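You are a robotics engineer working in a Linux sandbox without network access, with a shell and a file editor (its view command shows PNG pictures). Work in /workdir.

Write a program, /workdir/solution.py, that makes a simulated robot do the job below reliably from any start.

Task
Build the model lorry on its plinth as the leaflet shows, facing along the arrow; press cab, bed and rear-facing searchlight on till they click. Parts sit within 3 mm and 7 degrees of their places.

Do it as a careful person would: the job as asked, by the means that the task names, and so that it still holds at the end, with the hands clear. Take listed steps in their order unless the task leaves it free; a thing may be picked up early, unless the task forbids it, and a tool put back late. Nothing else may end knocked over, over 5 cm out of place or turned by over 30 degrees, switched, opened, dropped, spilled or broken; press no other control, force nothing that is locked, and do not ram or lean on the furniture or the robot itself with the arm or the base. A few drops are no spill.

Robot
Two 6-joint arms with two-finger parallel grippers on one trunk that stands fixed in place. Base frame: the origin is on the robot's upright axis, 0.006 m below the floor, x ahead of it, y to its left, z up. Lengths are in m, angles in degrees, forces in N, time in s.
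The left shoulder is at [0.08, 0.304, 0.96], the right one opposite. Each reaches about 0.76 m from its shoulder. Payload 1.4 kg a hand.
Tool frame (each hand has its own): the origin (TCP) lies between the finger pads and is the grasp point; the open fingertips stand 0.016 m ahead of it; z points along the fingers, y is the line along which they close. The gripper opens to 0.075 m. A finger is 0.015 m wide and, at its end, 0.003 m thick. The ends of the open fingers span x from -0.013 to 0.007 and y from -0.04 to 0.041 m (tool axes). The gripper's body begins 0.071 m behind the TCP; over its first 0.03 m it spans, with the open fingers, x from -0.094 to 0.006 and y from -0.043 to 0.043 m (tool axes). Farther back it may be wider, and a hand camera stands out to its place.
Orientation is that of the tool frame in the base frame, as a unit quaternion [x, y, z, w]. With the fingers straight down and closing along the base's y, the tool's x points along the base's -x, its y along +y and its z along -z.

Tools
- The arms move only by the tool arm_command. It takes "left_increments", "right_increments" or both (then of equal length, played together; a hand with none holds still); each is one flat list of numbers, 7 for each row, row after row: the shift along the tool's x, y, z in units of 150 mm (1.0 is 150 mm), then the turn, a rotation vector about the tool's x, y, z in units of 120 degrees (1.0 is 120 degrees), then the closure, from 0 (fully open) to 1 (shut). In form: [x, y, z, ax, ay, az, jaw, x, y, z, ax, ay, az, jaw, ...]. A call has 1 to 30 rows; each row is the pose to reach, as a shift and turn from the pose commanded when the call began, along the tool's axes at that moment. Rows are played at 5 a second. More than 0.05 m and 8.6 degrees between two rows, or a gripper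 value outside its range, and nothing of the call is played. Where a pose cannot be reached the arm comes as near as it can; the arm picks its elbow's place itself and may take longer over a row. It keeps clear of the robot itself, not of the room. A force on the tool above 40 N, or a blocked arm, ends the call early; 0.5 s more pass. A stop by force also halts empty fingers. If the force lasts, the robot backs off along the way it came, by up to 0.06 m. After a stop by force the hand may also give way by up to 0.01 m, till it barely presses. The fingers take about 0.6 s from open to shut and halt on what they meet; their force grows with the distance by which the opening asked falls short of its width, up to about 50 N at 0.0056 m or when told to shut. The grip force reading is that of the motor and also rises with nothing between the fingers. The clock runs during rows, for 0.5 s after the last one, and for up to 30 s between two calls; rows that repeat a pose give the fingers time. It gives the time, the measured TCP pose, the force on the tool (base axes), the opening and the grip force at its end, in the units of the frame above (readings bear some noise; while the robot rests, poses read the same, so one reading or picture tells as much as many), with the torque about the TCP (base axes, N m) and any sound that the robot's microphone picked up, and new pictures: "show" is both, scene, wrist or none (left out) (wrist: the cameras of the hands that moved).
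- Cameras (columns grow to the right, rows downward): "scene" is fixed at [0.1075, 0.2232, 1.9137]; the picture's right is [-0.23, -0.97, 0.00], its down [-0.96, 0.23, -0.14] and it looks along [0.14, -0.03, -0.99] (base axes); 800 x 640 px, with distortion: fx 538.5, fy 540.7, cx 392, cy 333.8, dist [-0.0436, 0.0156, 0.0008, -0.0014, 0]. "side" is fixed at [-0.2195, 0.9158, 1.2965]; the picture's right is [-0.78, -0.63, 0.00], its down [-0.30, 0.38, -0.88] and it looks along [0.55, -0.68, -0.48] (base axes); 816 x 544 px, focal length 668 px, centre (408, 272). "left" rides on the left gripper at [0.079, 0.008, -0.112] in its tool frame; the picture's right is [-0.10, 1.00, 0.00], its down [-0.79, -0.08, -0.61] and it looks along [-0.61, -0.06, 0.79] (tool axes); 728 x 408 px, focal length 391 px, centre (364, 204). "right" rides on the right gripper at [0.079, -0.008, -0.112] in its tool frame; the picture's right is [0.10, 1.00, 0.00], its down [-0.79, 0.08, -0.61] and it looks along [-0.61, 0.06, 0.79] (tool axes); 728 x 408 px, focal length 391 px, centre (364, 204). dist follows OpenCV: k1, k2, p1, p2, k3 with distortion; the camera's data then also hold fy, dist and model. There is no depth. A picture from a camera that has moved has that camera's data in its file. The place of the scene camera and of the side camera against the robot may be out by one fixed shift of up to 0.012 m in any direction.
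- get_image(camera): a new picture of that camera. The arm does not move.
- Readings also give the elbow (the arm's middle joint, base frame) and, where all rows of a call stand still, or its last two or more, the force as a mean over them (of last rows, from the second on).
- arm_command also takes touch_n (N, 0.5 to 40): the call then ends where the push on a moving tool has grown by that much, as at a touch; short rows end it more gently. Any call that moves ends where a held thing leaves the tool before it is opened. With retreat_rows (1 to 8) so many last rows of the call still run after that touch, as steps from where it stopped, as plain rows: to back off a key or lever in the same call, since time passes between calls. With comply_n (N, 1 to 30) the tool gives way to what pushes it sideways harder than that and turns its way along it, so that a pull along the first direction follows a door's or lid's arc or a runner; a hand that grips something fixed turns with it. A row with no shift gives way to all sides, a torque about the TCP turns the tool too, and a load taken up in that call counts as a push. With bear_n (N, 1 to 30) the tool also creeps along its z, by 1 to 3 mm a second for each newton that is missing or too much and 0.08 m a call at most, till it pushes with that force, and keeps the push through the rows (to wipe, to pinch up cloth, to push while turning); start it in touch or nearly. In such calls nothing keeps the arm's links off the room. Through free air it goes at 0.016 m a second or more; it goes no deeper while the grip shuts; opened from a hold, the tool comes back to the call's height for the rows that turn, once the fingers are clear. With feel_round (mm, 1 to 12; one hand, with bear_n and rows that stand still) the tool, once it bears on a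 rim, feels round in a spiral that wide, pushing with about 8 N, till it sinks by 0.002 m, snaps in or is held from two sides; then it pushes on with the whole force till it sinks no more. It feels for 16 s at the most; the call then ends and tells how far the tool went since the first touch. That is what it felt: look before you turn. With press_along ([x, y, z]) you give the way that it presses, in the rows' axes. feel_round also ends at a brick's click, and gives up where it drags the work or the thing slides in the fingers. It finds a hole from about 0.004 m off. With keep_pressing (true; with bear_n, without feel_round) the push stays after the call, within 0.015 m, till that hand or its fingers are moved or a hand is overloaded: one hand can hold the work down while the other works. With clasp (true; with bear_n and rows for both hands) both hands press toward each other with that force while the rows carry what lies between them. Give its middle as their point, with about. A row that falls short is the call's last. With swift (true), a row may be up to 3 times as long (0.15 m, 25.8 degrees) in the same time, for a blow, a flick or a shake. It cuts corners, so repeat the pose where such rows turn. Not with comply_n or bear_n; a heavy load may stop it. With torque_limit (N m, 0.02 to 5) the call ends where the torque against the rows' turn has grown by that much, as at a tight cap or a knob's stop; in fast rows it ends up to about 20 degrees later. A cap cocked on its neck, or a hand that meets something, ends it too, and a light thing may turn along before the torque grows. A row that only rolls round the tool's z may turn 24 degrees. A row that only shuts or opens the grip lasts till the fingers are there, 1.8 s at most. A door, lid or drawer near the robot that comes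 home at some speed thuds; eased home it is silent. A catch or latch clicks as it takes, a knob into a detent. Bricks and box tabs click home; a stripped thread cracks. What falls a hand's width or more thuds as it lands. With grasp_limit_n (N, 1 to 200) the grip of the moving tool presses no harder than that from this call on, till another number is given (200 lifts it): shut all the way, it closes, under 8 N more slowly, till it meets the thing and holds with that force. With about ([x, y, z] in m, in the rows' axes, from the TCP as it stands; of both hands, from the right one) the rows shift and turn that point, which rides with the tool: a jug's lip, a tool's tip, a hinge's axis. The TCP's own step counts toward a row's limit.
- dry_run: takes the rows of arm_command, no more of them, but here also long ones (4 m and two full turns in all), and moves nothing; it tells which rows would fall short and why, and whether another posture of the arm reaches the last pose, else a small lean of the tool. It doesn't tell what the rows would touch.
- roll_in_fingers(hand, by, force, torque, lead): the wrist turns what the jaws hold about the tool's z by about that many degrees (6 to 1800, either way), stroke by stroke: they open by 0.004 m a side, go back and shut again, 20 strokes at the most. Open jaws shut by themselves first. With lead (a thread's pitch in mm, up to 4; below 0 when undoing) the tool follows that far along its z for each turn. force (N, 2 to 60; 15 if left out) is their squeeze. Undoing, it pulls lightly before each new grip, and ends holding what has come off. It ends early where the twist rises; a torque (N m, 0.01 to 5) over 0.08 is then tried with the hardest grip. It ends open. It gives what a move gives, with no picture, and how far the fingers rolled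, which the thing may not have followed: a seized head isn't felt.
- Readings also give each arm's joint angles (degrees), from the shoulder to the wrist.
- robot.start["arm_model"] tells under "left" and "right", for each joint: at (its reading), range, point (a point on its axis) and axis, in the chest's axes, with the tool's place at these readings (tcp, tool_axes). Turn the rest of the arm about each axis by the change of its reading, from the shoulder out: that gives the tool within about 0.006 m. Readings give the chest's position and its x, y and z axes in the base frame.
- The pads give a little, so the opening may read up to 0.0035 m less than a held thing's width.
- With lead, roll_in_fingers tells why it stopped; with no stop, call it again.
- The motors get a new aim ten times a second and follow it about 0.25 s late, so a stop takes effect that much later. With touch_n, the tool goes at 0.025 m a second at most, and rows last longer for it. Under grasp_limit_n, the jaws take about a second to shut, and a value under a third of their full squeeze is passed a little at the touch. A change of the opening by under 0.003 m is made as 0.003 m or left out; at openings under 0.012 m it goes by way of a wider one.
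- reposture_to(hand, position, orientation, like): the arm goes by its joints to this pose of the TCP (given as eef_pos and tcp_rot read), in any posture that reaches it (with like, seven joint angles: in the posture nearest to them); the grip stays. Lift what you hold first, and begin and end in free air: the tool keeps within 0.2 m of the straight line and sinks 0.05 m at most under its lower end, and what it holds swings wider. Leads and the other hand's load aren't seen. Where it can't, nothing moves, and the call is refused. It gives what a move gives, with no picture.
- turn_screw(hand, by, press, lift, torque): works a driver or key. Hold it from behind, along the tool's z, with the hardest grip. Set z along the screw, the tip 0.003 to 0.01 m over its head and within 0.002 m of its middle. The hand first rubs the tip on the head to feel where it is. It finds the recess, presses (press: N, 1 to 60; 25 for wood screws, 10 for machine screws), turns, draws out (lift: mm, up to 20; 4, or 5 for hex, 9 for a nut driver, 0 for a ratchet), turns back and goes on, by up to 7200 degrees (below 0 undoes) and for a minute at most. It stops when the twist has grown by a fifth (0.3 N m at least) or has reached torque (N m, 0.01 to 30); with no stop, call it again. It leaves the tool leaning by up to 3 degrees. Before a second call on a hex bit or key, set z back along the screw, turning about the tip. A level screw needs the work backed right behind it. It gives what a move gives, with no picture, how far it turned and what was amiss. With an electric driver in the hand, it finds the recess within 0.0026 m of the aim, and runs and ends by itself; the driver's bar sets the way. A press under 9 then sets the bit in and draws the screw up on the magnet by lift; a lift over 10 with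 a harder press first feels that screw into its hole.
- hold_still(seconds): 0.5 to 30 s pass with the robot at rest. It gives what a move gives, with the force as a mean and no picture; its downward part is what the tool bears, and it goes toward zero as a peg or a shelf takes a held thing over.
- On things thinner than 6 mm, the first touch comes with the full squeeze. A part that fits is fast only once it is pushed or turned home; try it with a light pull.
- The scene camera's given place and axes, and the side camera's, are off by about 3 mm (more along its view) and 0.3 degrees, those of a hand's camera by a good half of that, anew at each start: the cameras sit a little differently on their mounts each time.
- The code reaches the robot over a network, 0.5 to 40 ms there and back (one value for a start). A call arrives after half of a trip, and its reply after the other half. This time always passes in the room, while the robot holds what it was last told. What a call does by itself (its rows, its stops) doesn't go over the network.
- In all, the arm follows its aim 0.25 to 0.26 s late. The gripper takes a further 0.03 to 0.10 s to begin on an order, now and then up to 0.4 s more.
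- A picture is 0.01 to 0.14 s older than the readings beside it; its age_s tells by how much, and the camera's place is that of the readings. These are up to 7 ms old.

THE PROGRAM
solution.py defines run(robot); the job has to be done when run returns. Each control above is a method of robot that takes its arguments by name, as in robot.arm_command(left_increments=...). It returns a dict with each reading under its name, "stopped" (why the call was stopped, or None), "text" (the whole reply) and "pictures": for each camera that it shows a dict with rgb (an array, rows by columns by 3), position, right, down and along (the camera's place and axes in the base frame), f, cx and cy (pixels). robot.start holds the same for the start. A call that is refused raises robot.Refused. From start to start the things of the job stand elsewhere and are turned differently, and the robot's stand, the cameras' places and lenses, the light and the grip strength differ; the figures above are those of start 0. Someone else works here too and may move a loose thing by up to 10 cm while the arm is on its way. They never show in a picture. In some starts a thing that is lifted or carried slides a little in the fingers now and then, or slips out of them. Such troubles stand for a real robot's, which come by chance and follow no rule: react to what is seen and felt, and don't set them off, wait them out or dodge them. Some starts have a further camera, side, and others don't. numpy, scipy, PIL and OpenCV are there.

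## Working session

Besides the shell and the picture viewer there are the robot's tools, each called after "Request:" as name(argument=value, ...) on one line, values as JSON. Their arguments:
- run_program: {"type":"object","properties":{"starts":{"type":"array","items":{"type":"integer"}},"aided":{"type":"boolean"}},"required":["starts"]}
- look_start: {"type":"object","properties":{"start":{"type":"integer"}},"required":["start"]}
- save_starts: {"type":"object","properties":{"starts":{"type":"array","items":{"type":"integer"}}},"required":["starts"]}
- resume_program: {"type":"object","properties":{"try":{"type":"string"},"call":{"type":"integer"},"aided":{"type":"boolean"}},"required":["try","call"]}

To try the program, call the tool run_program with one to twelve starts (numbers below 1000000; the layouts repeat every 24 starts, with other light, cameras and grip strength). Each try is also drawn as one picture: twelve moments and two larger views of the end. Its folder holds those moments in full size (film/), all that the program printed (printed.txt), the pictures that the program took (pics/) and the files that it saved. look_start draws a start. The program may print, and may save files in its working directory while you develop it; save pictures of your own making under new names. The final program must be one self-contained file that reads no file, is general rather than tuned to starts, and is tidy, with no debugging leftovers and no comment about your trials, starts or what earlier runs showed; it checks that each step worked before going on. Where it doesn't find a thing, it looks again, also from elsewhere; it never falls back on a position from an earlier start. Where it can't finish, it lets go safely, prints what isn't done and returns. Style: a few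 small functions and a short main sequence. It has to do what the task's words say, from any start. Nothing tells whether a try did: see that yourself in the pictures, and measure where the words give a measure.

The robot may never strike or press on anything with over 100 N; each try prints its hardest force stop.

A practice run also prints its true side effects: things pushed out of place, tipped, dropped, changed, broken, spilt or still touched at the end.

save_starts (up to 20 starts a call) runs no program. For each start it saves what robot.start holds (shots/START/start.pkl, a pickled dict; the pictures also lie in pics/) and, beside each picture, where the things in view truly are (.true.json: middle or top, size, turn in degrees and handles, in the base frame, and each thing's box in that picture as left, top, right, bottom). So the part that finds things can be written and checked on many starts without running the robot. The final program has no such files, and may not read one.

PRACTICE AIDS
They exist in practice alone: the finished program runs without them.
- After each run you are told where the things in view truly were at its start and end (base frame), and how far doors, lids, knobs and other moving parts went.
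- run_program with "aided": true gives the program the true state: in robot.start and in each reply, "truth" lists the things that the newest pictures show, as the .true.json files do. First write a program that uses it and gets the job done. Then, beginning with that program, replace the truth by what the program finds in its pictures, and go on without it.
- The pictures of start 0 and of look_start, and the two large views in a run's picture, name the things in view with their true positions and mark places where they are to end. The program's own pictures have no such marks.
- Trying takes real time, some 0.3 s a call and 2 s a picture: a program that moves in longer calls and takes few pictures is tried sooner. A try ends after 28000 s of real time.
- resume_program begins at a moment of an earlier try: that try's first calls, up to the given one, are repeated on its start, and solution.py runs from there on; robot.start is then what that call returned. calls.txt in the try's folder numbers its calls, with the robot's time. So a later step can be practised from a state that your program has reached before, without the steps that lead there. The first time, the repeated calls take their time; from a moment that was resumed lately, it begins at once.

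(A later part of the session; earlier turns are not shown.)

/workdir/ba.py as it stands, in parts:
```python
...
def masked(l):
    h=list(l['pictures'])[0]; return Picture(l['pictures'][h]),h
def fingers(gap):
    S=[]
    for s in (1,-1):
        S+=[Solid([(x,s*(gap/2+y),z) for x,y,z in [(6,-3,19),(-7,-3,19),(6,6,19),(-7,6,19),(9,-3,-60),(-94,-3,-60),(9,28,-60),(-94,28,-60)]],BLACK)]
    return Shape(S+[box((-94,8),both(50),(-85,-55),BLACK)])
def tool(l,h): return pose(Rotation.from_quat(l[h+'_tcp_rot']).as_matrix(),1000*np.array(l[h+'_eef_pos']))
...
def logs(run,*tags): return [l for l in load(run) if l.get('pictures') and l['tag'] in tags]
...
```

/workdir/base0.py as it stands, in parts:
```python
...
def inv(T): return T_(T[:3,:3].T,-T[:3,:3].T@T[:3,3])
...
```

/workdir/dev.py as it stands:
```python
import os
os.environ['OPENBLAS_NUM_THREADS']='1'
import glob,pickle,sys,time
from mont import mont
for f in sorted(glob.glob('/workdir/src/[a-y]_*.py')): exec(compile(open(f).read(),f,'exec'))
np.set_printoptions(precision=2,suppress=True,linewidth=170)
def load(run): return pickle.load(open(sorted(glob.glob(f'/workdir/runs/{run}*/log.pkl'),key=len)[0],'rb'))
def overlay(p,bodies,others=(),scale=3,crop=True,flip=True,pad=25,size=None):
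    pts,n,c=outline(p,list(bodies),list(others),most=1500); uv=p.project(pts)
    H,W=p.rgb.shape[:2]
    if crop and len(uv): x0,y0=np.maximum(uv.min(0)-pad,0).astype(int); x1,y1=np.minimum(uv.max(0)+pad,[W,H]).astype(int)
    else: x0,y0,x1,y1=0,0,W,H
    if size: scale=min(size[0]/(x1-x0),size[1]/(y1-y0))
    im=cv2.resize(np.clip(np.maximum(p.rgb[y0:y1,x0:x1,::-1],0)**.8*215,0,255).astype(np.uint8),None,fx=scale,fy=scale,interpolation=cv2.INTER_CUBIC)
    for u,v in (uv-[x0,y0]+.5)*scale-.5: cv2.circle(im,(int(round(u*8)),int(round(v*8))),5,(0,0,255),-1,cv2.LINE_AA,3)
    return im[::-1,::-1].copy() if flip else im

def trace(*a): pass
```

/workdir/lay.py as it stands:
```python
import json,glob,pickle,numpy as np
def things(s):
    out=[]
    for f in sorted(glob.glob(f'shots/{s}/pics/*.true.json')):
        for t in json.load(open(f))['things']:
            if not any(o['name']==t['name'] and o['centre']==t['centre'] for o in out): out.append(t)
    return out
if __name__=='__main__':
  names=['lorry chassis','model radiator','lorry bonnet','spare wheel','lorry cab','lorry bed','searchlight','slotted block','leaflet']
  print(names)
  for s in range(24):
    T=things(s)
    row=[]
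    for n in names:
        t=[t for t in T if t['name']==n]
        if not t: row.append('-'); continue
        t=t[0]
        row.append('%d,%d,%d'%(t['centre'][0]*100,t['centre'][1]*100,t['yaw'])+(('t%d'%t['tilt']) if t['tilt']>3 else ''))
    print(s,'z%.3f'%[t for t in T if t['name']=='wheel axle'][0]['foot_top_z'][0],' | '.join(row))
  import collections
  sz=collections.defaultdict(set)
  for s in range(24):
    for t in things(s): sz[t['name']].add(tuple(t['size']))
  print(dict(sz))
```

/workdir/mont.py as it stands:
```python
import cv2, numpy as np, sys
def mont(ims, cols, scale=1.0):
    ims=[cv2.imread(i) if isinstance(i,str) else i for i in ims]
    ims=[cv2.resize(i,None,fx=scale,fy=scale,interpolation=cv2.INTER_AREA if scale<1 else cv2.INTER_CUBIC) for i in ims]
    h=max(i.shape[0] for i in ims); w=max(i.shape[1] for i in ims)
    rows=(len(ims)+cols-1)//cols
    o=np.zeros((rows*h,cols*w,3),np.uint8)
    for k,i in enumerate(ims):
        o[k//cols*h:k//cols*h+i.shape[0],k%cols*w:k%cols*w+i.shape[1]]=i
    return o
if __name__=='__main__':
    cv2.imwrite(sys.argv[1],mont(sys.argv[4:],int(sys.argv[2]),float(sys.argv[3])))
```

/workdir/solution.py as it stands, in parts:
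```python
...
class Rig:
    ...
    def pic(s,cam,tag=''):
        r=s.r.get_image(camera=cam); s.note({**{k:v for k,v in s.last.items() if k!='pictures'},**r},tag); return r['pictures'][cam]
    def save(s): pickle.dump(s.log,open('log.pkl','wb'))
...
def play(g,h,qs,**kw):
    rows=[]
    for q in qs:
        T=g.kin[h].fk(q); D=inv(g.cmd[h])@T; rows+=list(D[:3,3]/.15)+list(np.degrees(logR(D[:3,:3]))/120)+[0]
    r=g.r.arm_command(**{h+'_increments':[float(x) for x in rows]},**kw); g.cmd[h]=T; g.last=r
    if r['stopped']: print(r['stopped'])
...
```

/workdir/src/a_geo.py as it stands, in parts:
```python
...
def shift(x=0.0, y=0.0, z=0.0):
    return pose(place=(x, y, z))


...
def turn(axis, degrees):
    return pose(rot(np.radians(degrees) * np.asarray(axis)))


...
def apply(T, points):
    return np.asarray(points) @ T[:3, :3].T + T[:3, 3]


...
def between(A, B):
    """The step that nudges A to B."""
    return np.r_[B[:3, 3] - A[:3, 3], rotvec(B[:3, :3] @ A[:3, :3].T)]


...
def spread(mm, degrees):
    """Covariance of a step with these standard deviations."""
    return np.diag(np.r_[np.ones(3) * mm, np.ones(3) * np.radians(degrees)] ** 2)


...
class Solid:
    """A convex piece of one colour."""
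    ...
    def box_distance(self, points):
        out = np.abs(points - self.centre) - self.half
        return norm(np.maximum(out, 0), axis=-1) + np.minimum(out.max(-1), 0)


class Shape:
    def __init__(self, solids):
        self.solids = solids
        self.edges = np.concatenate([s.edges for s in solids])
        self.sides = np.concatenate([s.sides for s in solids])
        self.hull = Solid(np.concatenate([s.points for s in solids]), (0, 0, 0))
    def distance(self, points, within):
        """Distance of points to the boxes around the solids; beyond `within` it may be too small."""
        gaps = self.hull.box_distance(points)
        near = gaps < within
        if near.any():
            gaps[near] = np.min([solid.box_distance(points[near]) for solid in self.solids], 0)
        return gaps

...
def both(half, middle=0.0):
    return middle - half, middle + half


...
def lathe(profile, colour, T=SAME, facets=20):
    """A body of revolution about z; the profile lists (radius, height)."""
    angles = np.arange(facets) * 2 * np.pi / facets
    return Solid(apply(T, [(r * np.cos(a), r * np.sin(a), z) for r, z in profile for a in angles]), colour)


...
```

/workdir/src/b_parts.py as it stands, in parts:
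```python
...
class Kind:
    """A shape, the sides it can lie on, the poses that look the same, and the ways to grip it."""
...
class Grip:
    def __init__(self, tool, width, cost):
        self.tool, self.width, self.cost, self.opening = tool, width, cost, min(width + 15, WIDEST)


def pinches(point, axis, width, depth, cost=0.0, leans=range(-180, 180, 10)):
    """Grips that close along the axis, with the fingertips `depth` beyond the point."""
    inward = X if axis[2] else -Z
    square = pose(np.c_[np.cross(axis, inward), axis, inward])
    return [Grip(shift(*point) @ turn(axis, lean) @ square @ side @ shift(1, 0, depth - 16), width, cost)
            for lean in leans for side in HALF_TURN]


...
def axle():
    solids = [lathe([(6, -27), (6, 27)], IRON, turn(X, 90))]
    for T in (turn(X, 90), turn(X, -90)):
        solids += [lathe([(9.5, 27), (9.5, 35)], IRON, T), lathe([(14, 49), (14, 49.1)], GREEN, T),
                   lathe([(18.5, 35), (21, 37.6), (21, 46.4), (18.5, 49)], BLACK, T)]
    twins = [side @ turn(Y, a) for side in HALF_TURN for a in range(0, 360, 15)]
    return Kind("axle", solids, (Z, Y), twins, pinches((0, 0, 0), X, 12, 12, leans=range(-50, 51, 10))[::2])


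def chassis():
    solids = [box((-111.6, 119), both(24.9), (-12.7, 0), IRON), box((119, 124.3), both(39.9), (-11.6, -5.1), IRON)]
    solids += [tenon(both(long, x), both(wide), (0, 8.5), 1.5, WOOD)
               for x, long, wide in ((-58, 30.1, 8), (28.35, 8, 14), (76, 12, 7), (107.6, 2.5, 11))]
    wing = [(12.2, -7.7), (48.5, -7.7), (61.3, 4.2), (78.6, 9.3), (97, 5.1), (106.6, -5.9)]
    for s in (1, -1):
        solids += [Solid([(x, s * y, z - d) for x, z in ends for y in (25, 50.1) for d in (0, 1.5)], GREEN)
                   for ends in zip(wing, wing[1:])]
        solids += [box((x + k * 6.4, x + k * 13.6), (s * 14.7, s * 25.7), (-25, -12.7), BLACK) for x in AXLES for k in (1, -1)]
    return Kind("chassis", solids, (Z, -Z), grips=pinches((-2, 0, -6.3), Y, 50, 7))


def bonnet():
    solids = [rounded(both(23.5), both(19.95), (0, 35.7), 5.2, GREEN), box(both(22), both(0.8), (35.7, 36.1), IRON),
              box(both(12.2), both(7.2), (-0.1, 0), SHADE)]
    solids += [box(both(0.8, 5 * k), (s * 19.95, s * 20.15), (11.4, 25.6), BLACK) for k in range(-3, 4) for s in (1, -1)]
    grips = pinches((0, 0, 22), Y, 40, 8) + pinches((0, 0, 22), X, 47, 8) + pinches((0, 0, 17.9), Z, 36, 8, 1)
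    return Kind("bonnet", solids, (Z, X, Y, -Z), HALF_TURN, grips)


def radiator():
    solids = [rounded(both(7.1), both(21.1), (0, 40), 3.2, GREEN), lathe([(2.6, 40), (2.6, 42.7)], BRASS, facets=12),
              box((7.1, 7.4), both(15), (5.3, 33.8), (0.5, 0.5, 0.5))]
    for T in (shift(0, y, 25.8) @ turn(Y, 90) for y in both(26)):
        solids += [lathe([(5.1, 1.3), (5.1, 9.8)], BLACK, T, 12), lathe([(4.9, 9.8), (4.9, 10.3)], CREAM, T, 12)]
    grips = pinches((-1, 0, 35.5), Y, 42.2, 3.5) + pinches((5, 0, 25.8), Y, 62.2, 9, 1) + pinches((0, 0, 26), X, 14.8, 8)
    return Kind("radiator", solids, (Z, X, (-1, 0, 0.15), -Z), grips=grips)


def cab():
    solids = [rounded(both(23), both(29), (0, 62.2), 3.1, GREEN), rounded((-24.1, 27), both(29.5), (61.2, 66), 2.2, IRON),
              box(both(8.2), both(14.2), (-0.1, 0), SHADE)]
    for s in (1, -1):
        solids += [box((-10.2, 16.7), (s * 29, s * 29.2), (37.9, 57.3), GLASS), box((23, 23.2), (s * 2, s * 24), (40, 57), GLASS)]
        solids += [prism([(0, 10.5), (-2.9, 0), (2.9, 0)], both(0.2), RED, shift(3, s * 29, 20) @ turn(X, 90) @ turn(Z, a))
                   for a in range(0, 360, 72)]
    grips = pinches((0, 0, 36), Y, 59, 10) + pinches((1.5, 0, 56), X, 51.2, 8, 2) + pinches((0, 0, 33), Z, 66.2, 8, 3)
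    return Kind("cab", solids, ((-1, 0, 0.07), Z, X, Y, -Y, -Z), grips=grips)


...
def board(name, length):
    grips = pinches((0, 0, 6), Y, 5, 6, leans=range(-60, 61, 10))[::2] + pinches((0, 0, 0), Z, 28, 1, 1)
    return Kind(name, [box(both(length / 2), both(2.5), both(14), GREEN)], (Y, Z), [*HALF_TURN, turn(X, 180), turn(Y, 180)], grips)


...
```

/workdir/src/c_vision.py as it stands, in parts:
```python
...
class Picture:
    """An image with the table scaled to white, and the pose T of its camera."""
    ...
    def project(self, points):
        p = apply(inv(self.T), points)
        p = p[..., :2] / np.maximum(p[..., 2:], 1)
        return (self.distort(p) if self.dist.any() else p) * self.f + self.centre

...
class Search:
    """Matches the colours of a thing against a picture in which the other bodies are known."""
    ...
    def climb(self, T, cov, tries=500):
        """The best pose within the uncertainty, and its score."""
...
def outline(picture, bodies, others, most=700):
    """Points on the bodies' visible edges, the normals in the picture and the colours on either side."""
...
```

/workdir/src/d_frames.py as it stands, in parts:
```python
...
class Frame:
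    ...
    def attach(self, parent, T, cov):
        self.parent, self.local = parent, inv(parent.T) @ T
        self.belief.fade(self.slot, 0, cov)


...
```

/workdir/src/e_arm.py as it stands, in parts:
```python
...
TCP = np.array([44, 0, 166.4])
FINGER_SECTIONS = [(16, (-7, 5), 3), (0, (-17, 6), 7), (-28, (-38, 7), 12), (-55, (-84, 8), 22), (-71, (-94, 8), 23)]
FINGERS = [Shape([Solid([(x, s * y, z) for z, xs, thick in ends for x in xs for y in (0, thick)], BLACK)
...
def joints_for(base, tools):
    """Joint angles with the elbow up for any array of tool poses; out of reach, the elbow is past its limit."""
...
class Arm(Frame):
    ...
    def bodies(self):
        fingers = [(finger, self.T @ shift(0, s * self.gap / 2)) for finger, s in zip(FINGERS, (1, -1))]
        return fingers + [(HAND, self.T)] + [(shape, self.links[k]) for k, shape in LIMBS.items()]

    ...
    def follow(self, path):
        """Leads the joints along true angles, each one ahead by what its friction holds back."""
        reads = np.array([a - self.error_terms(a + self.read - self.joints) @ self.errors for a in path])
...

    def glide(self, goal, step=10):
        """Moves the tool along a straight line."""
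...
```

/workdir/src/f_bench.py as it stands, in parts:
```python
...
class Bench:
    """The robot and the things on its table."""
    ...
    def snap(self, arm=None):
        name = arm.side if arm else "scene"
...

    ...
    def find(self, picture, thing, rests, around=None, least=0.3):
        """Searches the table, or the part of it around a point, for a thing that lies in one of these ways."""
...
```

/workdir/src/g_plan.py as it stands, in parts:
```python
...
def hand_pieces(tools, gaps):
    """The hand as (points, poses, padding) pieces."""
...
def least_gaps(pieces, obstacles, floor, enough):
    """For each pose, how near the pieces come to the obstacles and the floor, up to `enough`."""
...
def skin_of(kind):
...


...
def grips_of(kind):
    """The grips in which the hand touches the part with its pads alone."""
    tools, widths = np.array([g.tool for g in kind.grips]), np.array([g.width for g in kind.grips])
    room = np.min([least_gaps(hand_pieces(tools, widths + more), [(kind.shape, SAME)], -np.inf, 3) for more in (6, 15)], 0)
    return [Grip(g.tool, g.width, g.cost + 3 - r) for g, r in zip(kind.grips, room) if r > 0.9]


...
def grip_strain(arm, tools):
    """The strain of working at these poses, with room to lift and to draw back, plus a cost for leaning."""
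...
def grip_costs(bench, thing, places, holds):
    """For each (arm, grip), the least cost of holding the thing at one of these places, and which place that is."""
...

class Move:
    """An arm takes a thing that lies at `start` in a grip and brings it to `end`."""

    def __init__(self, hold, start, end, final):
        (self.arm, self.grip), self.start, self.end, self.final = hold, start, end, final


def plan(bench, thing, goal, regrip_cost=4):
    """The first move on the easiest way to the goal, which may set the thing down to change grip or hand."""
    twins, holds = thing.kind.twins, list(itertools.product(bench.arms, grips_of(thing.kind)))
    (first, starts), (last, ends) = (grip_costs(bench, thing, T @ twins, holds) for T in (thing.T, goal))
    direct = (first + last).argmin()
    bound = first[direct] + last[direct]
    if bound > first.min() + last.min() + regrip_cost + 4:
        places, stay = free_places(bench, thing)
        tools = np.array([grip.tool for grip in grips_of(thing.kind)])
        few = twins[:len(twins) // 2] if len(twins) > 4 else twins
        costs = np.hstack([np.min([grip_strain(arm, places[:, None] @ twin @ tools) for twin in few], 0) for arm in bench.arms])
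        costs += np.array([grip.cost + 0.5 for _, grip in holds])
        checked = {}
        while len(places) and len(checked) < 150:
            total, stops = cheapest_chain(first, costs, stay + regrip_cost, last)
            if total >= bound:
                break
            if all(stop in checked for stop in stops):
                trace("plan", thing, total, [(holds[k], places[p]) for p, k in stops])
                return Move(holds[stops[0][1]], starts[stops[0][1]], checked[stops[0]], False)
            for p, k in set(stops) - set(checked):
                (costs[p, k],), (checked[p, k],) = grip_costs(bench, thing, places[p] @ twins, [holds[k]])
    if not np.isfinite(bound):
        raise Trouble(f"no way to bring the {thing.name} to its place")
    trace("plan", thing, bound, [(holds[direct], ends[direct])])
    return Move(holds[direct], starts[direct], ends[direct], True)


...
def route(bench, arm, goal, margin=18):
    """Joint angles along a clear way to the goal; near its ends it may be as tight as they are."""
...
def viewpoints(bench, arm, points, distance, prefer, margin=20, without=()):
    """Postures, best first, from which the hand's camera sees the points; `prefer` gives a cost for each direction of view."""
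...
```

```bash
cd /workdir && cat > t6.py <<'E'
from ba import *
from dev import HAND,FINGERS
ims=[]
for l in logs('005_start9','grip'):
    if l['left_finger_gap']<.07: continue
    p,h=masked(l); oth=[(fingers(75),tool(l,h))]; T=tool(l,'left')
    B=(.12,.12,.13)
    sh=Shape([Solid(s.points+(0,k*37.5,0),B) for f,k in zip(FINGERS,(1,-1)) for s in f.solids]+[box((-94,8),both(48),(-82,-63),B),lathe([(28.5,-195),(28.5,-82)],B,shift(-44))])
    C=shift(-44,0,-80); m=[(sh,inv(C))]
    T1=Search(p,m,oth).climb(T@C,spread(20,3),2000)[0]
    f=Fit(p,m,T@C,spread(20,2.5),oth,(10,8,6,4),T1); T=f.T@inv(C)
    cube=Shape([box(both(12.5),both(12.5),both(12.5),B)]); G=T@shift(79.5,8,-112)@turn(Y,-37.6)@shift(0,0,-12)
    g=Fit(p,[(cube,SAME)],G,spread(5,1),oth+[(sh,T)],(14,10,6,4)); print('%.2f %.2f'%(f.score,g.score),(inv(T)@g.T)[:3,3],(inv(T)@p.T)[:3,3])
    ims.append(overlay(p,[(sh,T),(cube,G)],oth,size=(420,420)))
cv2.imwrite('v/a.png',mont(ims,3))
E
python3 t6.py
```

```text
0.15 0.20 [  86.69    7.87 -123.63] [-272.8   204.61  -84.2 ]
0.26 0.00 [  86.82    8.   -121.51] [-334.94   18.35  -82.7 ]
0.22 0.25 [  87.3     7.01 -125.21] [-257.95 -212.78  -92.3 ]
0.23 0.21 [  90.59    6.58 -128.06] [  -7.28 -338.71  -94.75]
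0.21 0.44 [  89.31    9.59 -124.38] [ 237.88 -226.01  -99.81]
0.20 0.32 [  84.75   -2.14 -121.51] [ 317.42  -33.82 -102.89]
```

View /workdir/v/a.png

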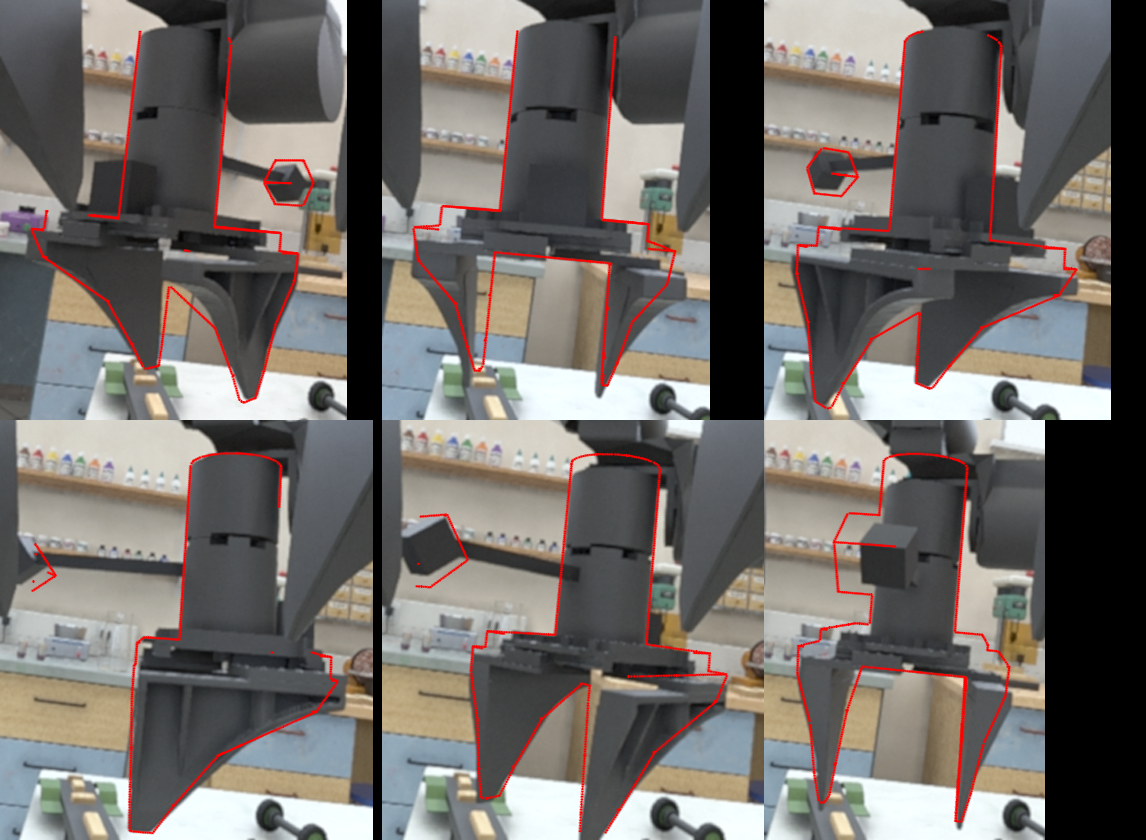

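```bash
cd /workdir && cat > ed.py <<'E'
def sub(f,*pairs):
    f='/workdir/src/'+f if not f.startswith('/') else f
    import glob; f=glob.glob(f+'*')[0]; s=open(f).read()
    for a,b in zip(pairs[::2],pairs[1::2]):
        if isinstance(a,tuple):
            i=s.index(a[0]); j=s.index(a[1],i+1) if a[1] else len(s); s=s[:i]+b+s[j:]
        else:
            assert a in s,a; s=s.replace(a,b)
    open(f,'w').write(s)
E
python3 - <<'E'
from ed import sub
sub('e_',('HAND = ','LIMBS = '),'''HAND = Shape([box((-94, 8), both(48), (-84, -63), BLACK), lathe([(30, -197), (30, -84)], BLACK, shift(-44), 8),
              box((-20, 75), both(10), (-127, -118), BLACK),
              box(both(11), both(19), both(11), BLACK, shift(87.5, 0, -124) @ turn(Y, -38))])
''','(-55, (-84, 8), 22), (-71, (-94, 8), 23)','(-55, (-90, 8), 22), (-69, (-98, 8), 23)')
sub('a_','''            gaps[near] = np.min([solid.box_distance(points[near]) for solid in self.solids], 0)''','''            gaps[near] = np.min([solid.distance(points[near]) for solid in self.solids], 0)''',
'''np.minimum(out.max(-1), 0)
''','''np.minimum(out.max(-1), 0)

    def distance(self, points):
        gaps = self.box_distance(points)
        near = gaps < 8
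        gaps[near] = np.maximum(gaps[near], (points[near] @ self.planes[:, :3].T + self.planes[:, 3]).max(1))
        return gaps
''','"""Distance of points to the boxes around the solids; beyond `within` it may be too small."""','"""How far points are from the shape at least; it is looked at more closely `within` that distance."""')
sub('b_','min(width + 15, WIDEST)','min(width + 13, WIDEST)',
'''pinches((0, 0, 22), Y, 40, 8) + pinches((0, 0, 22), X, 47, 8) +''','''pinches((0, 0, 23), Y, 40, 7) + pinches((0, 0, 23), X, 47, 7) +''',
'''grips=pinches((-2, 0, -6.3), Y, 50, 7))''','''grips=grips)''',
'''    return Kind("chassis"''','''    grips = pinches((-2, 0, -6.3), Y, 50, 7) + pinches((3, 0, -5.5), Y, 50, 4, 1) + pinches((28.35, 0, 4), X, 16, 1.5, 5)
    return Kind("chassis"''',
'''pinches((0, 0, 36), Y, 59, 10) +''','''pinches((0, 0, 36), Y, 59, 10) + pinches((-8, 0, 44), Y, 59, 7, 1) +''',
'''pinches((1.5, 0, 56), X, 51.2, 8, 2) + pinches((0, 0, 33), Z, 66.2, 8, 3)''','''pinches((1.5, 0, 56), X, 51.2, 8, 2)
    grips += pinches((-13, 0, 33), Z, 66.2, 7, 3)''',
''' + pinches((0, 0, 0), Z, 28, 1, 1)
''',''' + pinches((0, 0, 0), Z, 28, 1, 1)
    grips += pinches((0, 0, 9), X, length, 4, 3, range(-60, 61, 10))[::2] if length < WIDEST else []
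''','range(0, 360, 15)]\n    return Kind("axle"','range(0, 360, 10)]\n    return Kind("axle"')
sub('g_',"for more in (6, 15)]","for more in (6, 13)]",
('        tools = np.array([grip.tool for grip in grips_of','        checked = {}'),'''        costs = rough_costs(bench, thing, places)
''',
'class Move:','''def rough_costs(bench, thing, places):
    """Like grip_costs for every place and hold, but with the table as the only obstacle."""
    grips = grips_of(thing.kind)
    costs = np.full((len(places), len(bench.arms), len(grips)), np.inf)
    _, examples, rest = np.unique(places[:, 2].round(3), axis=0, return_index=True, return_inverse=True)
    for twin in thing.kind.twins:
        tools = twin @ np.array([grip.tool for grip in grips])
        pieces = hand_pieces((places[examples, None] @ tools).reshape(-1, 4, 4), [grip.opening for grip in grips] * len(examples))
        room = least_gaps(pieces, [], bench.table.T[2, 3], 15).reshape(len(examples), -1)[rest.ravel()]
        p, g = np.nonzero(room > 0.9)
        for k, arm in enumerate(bench.arms):
            costs[p, k, g] = np.minimum(costs[p, k, g], grip_strain(arm, places[p] @ tools[g]) + 8 / room[p, g])
    return (costs + [grip.cost + 0.3 for grip in grips]).reshape(len(places), costs.shape[1] * len(grips))


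class Move:''',
'''    (first, starts), (last, ends) = (grip_costs(bench, thing, T @ twins, holds) for T in (thing.T, goal))
''','''    (first, starts), (last, ends) = (grip_costs(bench, thing, T @ twins, holds) for T in (thing.T, goal))
    for rock in (-12, -8, -4, 4, 8, 12) if thing.parent is bench["slotted block"] else ():
        cost, rocked = grip_costs(bench, thing, thing.T @ shift(0, 0, -9) @ turn(X, rock) @ shift(0, 0, 9) @ twins, holds)
        better = cost + abs(rock) / 2 < first
        first[better], starts[better] = cost[better] + abs(rock) / 2, rocked[better]
''')
E
(python3 t4.py 0 1 2 3 4 5 6 7 8 9 10 11 > /tmp/o1 & python3 t4.py 12 13 14 15 16 17 18 19 20 21 22 23 >/tmp/o2; wait; cat /tmp/o1 /tmp/o2 | sed -E 's# [a-z]{3} [lr][0-9]/[0-9]+##g')
```

```text
0 2s bon rl11/2 sid l17/51 tai r11/42
1 3s rad ll13/1 cab r12/39
2 3s rad rl14/1 cab rll40/9 spa l13/30
3 3s cab r10/70 bed rl9/1 sid FAILinf,2 sid FAIL8,2 tai rl33/11 sea rl15/10
4 3s axl l13/36 cha FAIL1,2 bon rl17/30 rad r12/50 cab rr34/60 spa r13/30
5 1s axl l10/28
6 2s rad rl13/0 bed rr11/10 sid r12/10 sid FAILinf,2 tai rr30/10
7 2s cha FAIL1,5 bon r16/51 rad FAIL3,inf cab rr36/71 bed r10/39 sid r13/59 sea lr20/49
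8 2s rad rl14/1 sea r10/80
9 1s spa l14/32 sea rr15/19
10 2s sid l13/40 sid rl26/0 tai l23/50 sea FAIL1,1
11 2s rad rl14/9 sea FAILinf,2
12 2s bon FAILinf,2 cab rr18/19 spa l13/30 tai r13/1
13 2s rad rl16/0 cab rrl41/0
14 3s bon rl12/0 rad rl14/20 sid r11/50 tai r11/40 sea rl14/0
15 3s cab rrr38/1 sea FAILinf,1
16 1s sea FAIL2,2
17 2s rad rl14/1 sea FAIL1,2
18 2s rad rl16/11 spa FAILinf,3 sea rr15/20
19 1s
20 2s cha ll11/10 sea FAIL2,2
21 2s cab rl20/10 tai r15/11
22 2s rad rl16/20 sea r10/40
23 1s tai r13/0
```

```bash
cd /workdir && df -h . | tail -1 && cat > build.py <<'E'
import glob,sys,re
# build.py [experiment.py | final]
src=''.join(open(f).read() for f in sorted(glob.glob('/workdir/src/[a-z]_*.py')))
arg=sys.argv[1] if len(sys.argv)>1 else ''
if arg=='final': src=re.sub(r'^ *trace\(.*\n','',src,flags=re.M).rstrip()+'\n'
else: src+='\n\n'+(open(arg).read() if arg else '')+'\n\n'+open('/workdir/tracer.py').read()
compile(src,'s','exec'); open('/workdir/solution.py','w').write(src); print(src.count('\n'),'lines')
E
cat > tracer.py <<'E'
import pickle,os,time,traceback
np.set_printoptions(precision=1,suppress=True,linewidth=200)
class _D: log=None; n=0; b=None; t0=time.time(); calls=0; sim=0; moves=[]
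DEG=np.array([1,1,1,57.3,57.3,57.3])
def _w(*a): print('%4d %4d'%(_D.calls,time.time()-_D.t0),*a,file=_D.log,flush=True)
def _ov(p,bodies,others,label):
    pts,n,c=outline(p,list(bodies),list(others),most=400); uv=p.project(pts); H,W=p.rgb.shape[:2]
    if not len(uv): return
    x0,y0=np.maximum(uv.min(0)-25,0).astype(int); x1,y1=np.minimum(uv.max(0)+25,[W,H]).astype(int); s=min(400/(x1-x0),300/(y1-y0))
    im=cv2.resize(np.clip(np.maximum(p.rgb[y0:y1,x0:x1,::-1],0)**.8*215,0,255).astype(np.uint8),None,fx=s,fy=s,interpolation=cv2.INTER_CUBIC)
    for u,v in (uv-[x0,y0]+.5)*s-.5: cv2.circle(im,(int(round(u*8)),int(round(v*8))),3,(0,0,255),-1,cv2.LINE_AA,3)
    im=im[::-1,::-1].copy(); cv2.putText(im,label,(2,14),0,.5,(255,0,0),2); _D.n+=1; cv2.imwrite('ov/%04d_%03d.jpg'%(_D.calls,_D.n),im)
def state(b):
    F=b.belief.frames
    return dict(cov=b.belief.cov,frames=[(F.index(f.parent) if f.parent else None,f.local) for f in F],ground=b.ground,
      arms=[{k:v for k,v in a.__dict__.items() if isinstance(v,(np.ndarray,float,int,list))} for a in b.arms])
def trace(k,*a):
    if k=='see':
        p,t,f,o=a; _w('  see',getattr(p.frame.parent,'side','scene')[0],t.name,'%.2f'%f.score,f.count,between(t.T,f.T)*DEG); _ov(p,[(t.shape,f.T)],o,'%d %s %.2f'%(_D.calls,t.name,f.score))
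    elif k=='find':
        p,t,T,s,g=a; _w('  find',getattr(p.frame.parent,'side','scene')[0],t.name,' '.join('%.2f'%x for x in sorted([x[1] for x in g])[::-1][:3]),T[:3,3],T[2,:3]); _ov(p,[(t.shape,T)],[],'%d F %s %.2f'%(_D.calls,t.name,s))
    elif k=='snap': _D.b=a[0]; pickle.dump((a[1],state(a[0])),open('ov/%04d.pkl'%_D.calls,'wb'))
    elif k=='plan': _w('PLAN',a[0].name,'%.1f'%a[1],[(h[0].side[0],h[1].width,round(np.degrees(np.arccos(np.clip(-(T@h[1].tool)[2,2],-1,1))))) for h,T in a[2]])
    elif k=='data': _D.moves.append(a)
    else: _w(k,*[round(float(x),2) if isinstance(x,(float,np.floating)) else x for x in a])
class _R:
    def __init__(s,r): s.r=r; s.start=r.start; s.Refused=r.Refused
    def __getattr__(s,n):
        def f(**k):
            _D.calls+=1; r=getattr(s.r,n)(**k); _D.last=r
            if n!='get_image':
                x=[l for l in r['text'].split('\n') if not l.startswith(('time','left_','right_','chest'))]
                if x: _w('  !!',' / '.join(x)[:300])
            return r
        return f
_run=run
def run(robot):
    os.makedirs('ov',exist_ok=True); _D.log=open('log.txt','w')
    try: _run(_R(robot))
    except Exception: _w(traceback.format_exc()); print(traceback.format_exc()[-300:])
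    _w('END cpu',round(time.process_time())); pickle.dump(_D.moves,open('data.pkl','wb'))
E
python3 - <<'E'
from ed import sub
sub('f_','''        return Picture(self.robot.get_image(camera=name)["pictures"][name], arm.camera if arm else self.overhead)
''','''        data = self.robot.get_image(camera=name)["pictures"][name]
        trace("snap", self, name)
        return Picture(data, arm.camera if arm else self.overhead)
''')
E
cat > src/h_look.py <<'E'
# ---------------------------------------------------------------- moving about and looking

def travel(bench, arm, joints, margin=18):
    if np.abs(joints - arm.joints).max() > 0.01:
        arm.follow(route(bench, arm, joints, margin)[::-2][::-1])


def park(bench, arm, swing=105, margin=25):
    joints = np.radians([swing * arm.outward, -15, 115, 72, 0, 0])
    if np.abs(joints - arm.joints).max() > 0.1:
        travel(bench, arm, joints, margin)


def survey(bench, picture):
    """Finds the things whose places are not known yet."""
    for thing in bench.things:
        if not thing.parent and "board" not in thing.name and bench.find(picture, thing, thing.kind.rests[:1], least=0.2):
            for board_, y in zip(bench.things[-3:], (-36, 0, 36)) if thing.name == "slotted block" else ():
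                board_.attach(thing, thing.T @ shift(0, y, 22), spread((1, 0.5, 0.3), (3, 0.3, 0.5)))


def calibrate(bench, arm):
    """Learns the arm's errors by looking at the plinth in postures that differ from one another."""
    base, used = bench["plinth"], []
    for distance in (330, 280, 240, 240, 240, 280, 280, 280):
        margin = 55 if len(used) < 2 else 30
        postures = viewpoints(bench, arm, apply(base.T, skin_of(base.kind)[::20] * (1, 1, 0)), distance,
                              lambda ahead: 3 * np.abs(ahead[:, 2] + 0.8), margin, unlike=used)
        travel(bench, arm, postures[0], margin)
        if bench.see(bench.snap(arm), base):
            used.append(arm.joints)
        if len(used) == 5:
            break
    trace("calibrated", arm.side, np.degrees(arm.errors), bench.table.T[2, 3], base.T[:3, 3])


def get_ready(bench):
    for arm in bench.arms:
        park(bench, arm, margin=50)
    survey(bench, bench.snap())
    corners = np.concatenate([apply(thing.T, thing.shape.hull.points) for thing in bench.things if thing.parent])
    bench.ground = ConvexHull(corners[:, :2]).equations
    for arm in bench.arms:
        calibrate(bench, arm)
        park(bench, arm)


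E
python3 - <<'E'
from ed import sub
sub('g_','margin=20, without=()):','margin=20, without=(), unlike=()):','''    cost += 0.4 * np.abs(joints - arm.joints).max(1)
''','''    cost += 0.4 * np.abs(joints - arm.joints).max(1) + sum(12 * np.exp(-norm(joints - other, axis=1)) for other in unlike)
''')
E
cat > x1.py <<'E'
def run(robot):
    b=Bench(robot); get_ready(b)
    P=b['plinth']; arm=b.arms[0 if P.T[1,3]>0 else 1]
    G=P.T@shift(-40*(1 if P.T[1,3]<0 else 1),0,100)@turn(Z,0 if P.T[1,3]>0 else 180)@turn(X,180)
    q0=joints_for(arm.base,G); trace('q0',np.degrees(q0)); travel(b,arm,q0); arm.glide(G)
    b.see(b.snap(arm),P); rng=np.random.default_rng(int(P.T[0,3])); r0=arm.read.copy()
    def rec(tag,before,pic):
        seen=None
        if pic:
            p=b.snap(arm); f=Fit(p,[(P.shape,SAME)],P.T,spread(3,1),b.bodies([P]),(8,4,3,3)); seen=(inv(p.T)@f.T,f.cov,P.T,arm.camera.local,arm.joints,arm.local)
        trace('data',tag,before,(arm.read,arm.aim),seen,arm.side)
    for i in range(60):
        before=(arm.read,arm.aim); s=np.where(rng.normal(size=6)*.01>arm.read-r0,1,-1); m=rng.random(6)<.25
        arm.play([arm.read+s*np.where(m,arm.friction+np.radians(rng.uniform(0,.6,6)),arm.friction*rng.uniform(0,.7,6))]); rec('cam',before,True)
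    for tag in ('one','two','pulse'):
      for i in range(100):
        before=(arm.read,arm.aim); s=np.where(rng.normal(size=6)*.01>arm.read-r0,1,-1); m=rng.random(6)<.6
        A=arm.read+s*m*(arm.friction*(1.3 if tag=='pulse' else 1)+np.radians(rng.uniform(-.2,.9,6)))
        arm.play({'one':[A],'two':[(A+arm.read)/2,(3*A+arm.read)/4,A,A],'pulse':[A,arm.read]}[tag]); rec(tag,before+(A,),False)
E
python3 build.py x1.py
```

```text
/dev/vda        252G  1.8G   80G   3% /
1275 lines
```

Request:
run_program(starts=[0,1], aided=true)

```text
start 0: the program ran to its end; ended at 467 s after 453 calls; force stops 0; side effects: none; picture: runs/009_start0/film.png
truly, at the start (base frame, m): wheel axle middle [0.264, 0.182, 0.767], turned 6.0 degrees; wheel axle middle [0.452, 0.456, 0.767], turned 127.0 degrees; wheel axle middle [0.452, 0.626, 0.767], turned 0.0 degrees; lorry chassis middle [0.252, 0.461, 0.764], turned -75.0 degrees; model radiator middle [0.577, 0.029, 0.766], turned 88.0 degrees; lorry bonnet middle [0.455, -0.31, 0.764], turned 100.0 degrees; spare wheel middle [0.113, 0.498, 0.753], turned -135.0 degrees; side board middle [0.532, -0.09, 0.768], turned -100.0 degrees; side board middle [0.568, -0.097, 0.768], turned -100.0 degrees; tail board middle [0.603, -0.103, 0.768], turned -100.0 degrees; lorry cab middle [0.363, -0.183, 0.77], turned 162.0 degrees; lorry bed middle [0.358, 0.019, 0.772], turned 142.0 degrees; searchlight middle [0.545, -0.25, 0.764], turned -56.0 degrees; slotted block middle [0.568, -0.097, 0.755], turned -100.0 degrees; leaflet middle [0.689, 0.324, 0.879], turned -75.0 degrees
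truly, at the end (base frame, m): wheel axle middle [0.264, 0.182, 0.767], turned 6.0 degrees; wheel axle middle [0.452, 0.456, 0.767], turned 127.0 degrees; wheel axle middle [0.452, 0.626, 0.767], turned 0.0 degrees; lorry chassis middle [0.252, 0.461, 0.764], turned -75.0 degrees; model radiator middle [0.577, 0.029, 0.766], turned 88.0 degrees; lorry bonnet middle [0.455, -0.31, 0.764], turned 100.0 degrees; spare wheel middle [0.113, 0.498, 0.753], turned -135.0 degrees; side board middle [0.532, -0.09, 0.768], turned -100.0 degrees; side board middle [0.568, -0.097, 0.768], turned -100.0 degrees; tail board middle [0.603, -0.103, 0.768], turned -100.0 degrees; lorry cab middle [0.363, -0.183, 0.77], turned 162.0 degrees; lorry bed middle [0.358, 0.019, 0.772], turned 142.0 degrees; searchlight middle [0.545, -0.25, 0.764], turned -56.0 degrees; leaflet middle [0.689, 0.324, 0.879], turned -75.0 degrees; slotted block middle [0.568, -0.097, 0.755], turned -100.0 degrees

start 1: the program ran to its end; ended at 484 s after 458 calls; force stops 0; side effects: none; picture: runs/009_start1/film.png
truly, at the start (base frame, m): wheel axle middle [0.405, 0.188, 0.758], turned -84.0 degrees; wheel axle middle [0.484, 0.314, 0.758], turned 82.0 degrees; wheel axle middle [0.494, 0.439, 0.758], turned -153.0 degrees; lorry chassis middle [0.24, 0.326, 0.755], turned -75.0 degrees; model radiator middle [0.216, -0.036, 0.757], turned 108.0 degrees; lorry bonnet middle [0.32, -0.06, 0.755], turned -103.0 degrees; spare wheel middle [0.512, 0.053, 0.744], turned 174.0 degrees; side board middle [0.517, -0.289, 0.759], turned -89.0 degrees; side board middle [0.553, -0.289, 0.759], turned -89.0 degrees; tail board middle [0.589, -0.288, 0.759], turned -89.0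 degrees; lorry cab middle [0.39, -0.296, 0.761], turned -6.0 degrees; lorry bed middle [0.258, -0.234, 0.762], turned 69.0 degrees; searchlight middle [0.417, -0.396, 0.755], turned -76.0 degrees; slotted block middle [0.553, -0.289, 0.746], turned -89.0 degrees
truly, at the end (base frame, m): wheel axle middle [0.405, 0.188, 0.758], turned -84.0 degrees; wheel axle middle [0.484, 0.314, 0.758], turned 82.0 degrees; wheel axle middle [0.494, 0.439, 0.758], turned -153.0 degrees; lorry chassis middle [0.24, 0.326, 0.755], turned -75.0 degrees; model radiator middle [0.216, -0.036, 0.757], turned 108.0 degrees; lorry bonnet middle [0.32, -0.06, 0.755], turned -103.0 degrees; spare wheel middle [0.512, 0.053, 0.744], turned 174.0 degrees; side board middle [0.517, -0.289, 0.759], turned -89.0 degrees; side board middle [0.553, -0.289, 0.759], turned -89.0 degrees; tail board middle [0.589, -0.288, 0.759], turned -89.0 degrees; lorry cab middle [0.39, -0.296, 0.761], turned -6.0 degrees; lorry bed middle [0.258, -0.234, 0.762], turned 69.0 degrees; searchlight middle [0.417, -0.396, 0.755], turned -76.0 degrees; leaflet middle [0.705, -0.041, 0.87], turned -84.0 degrees; slotted block middle [0.553, -0.289, 0.746], turned -89.0 degrees
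```

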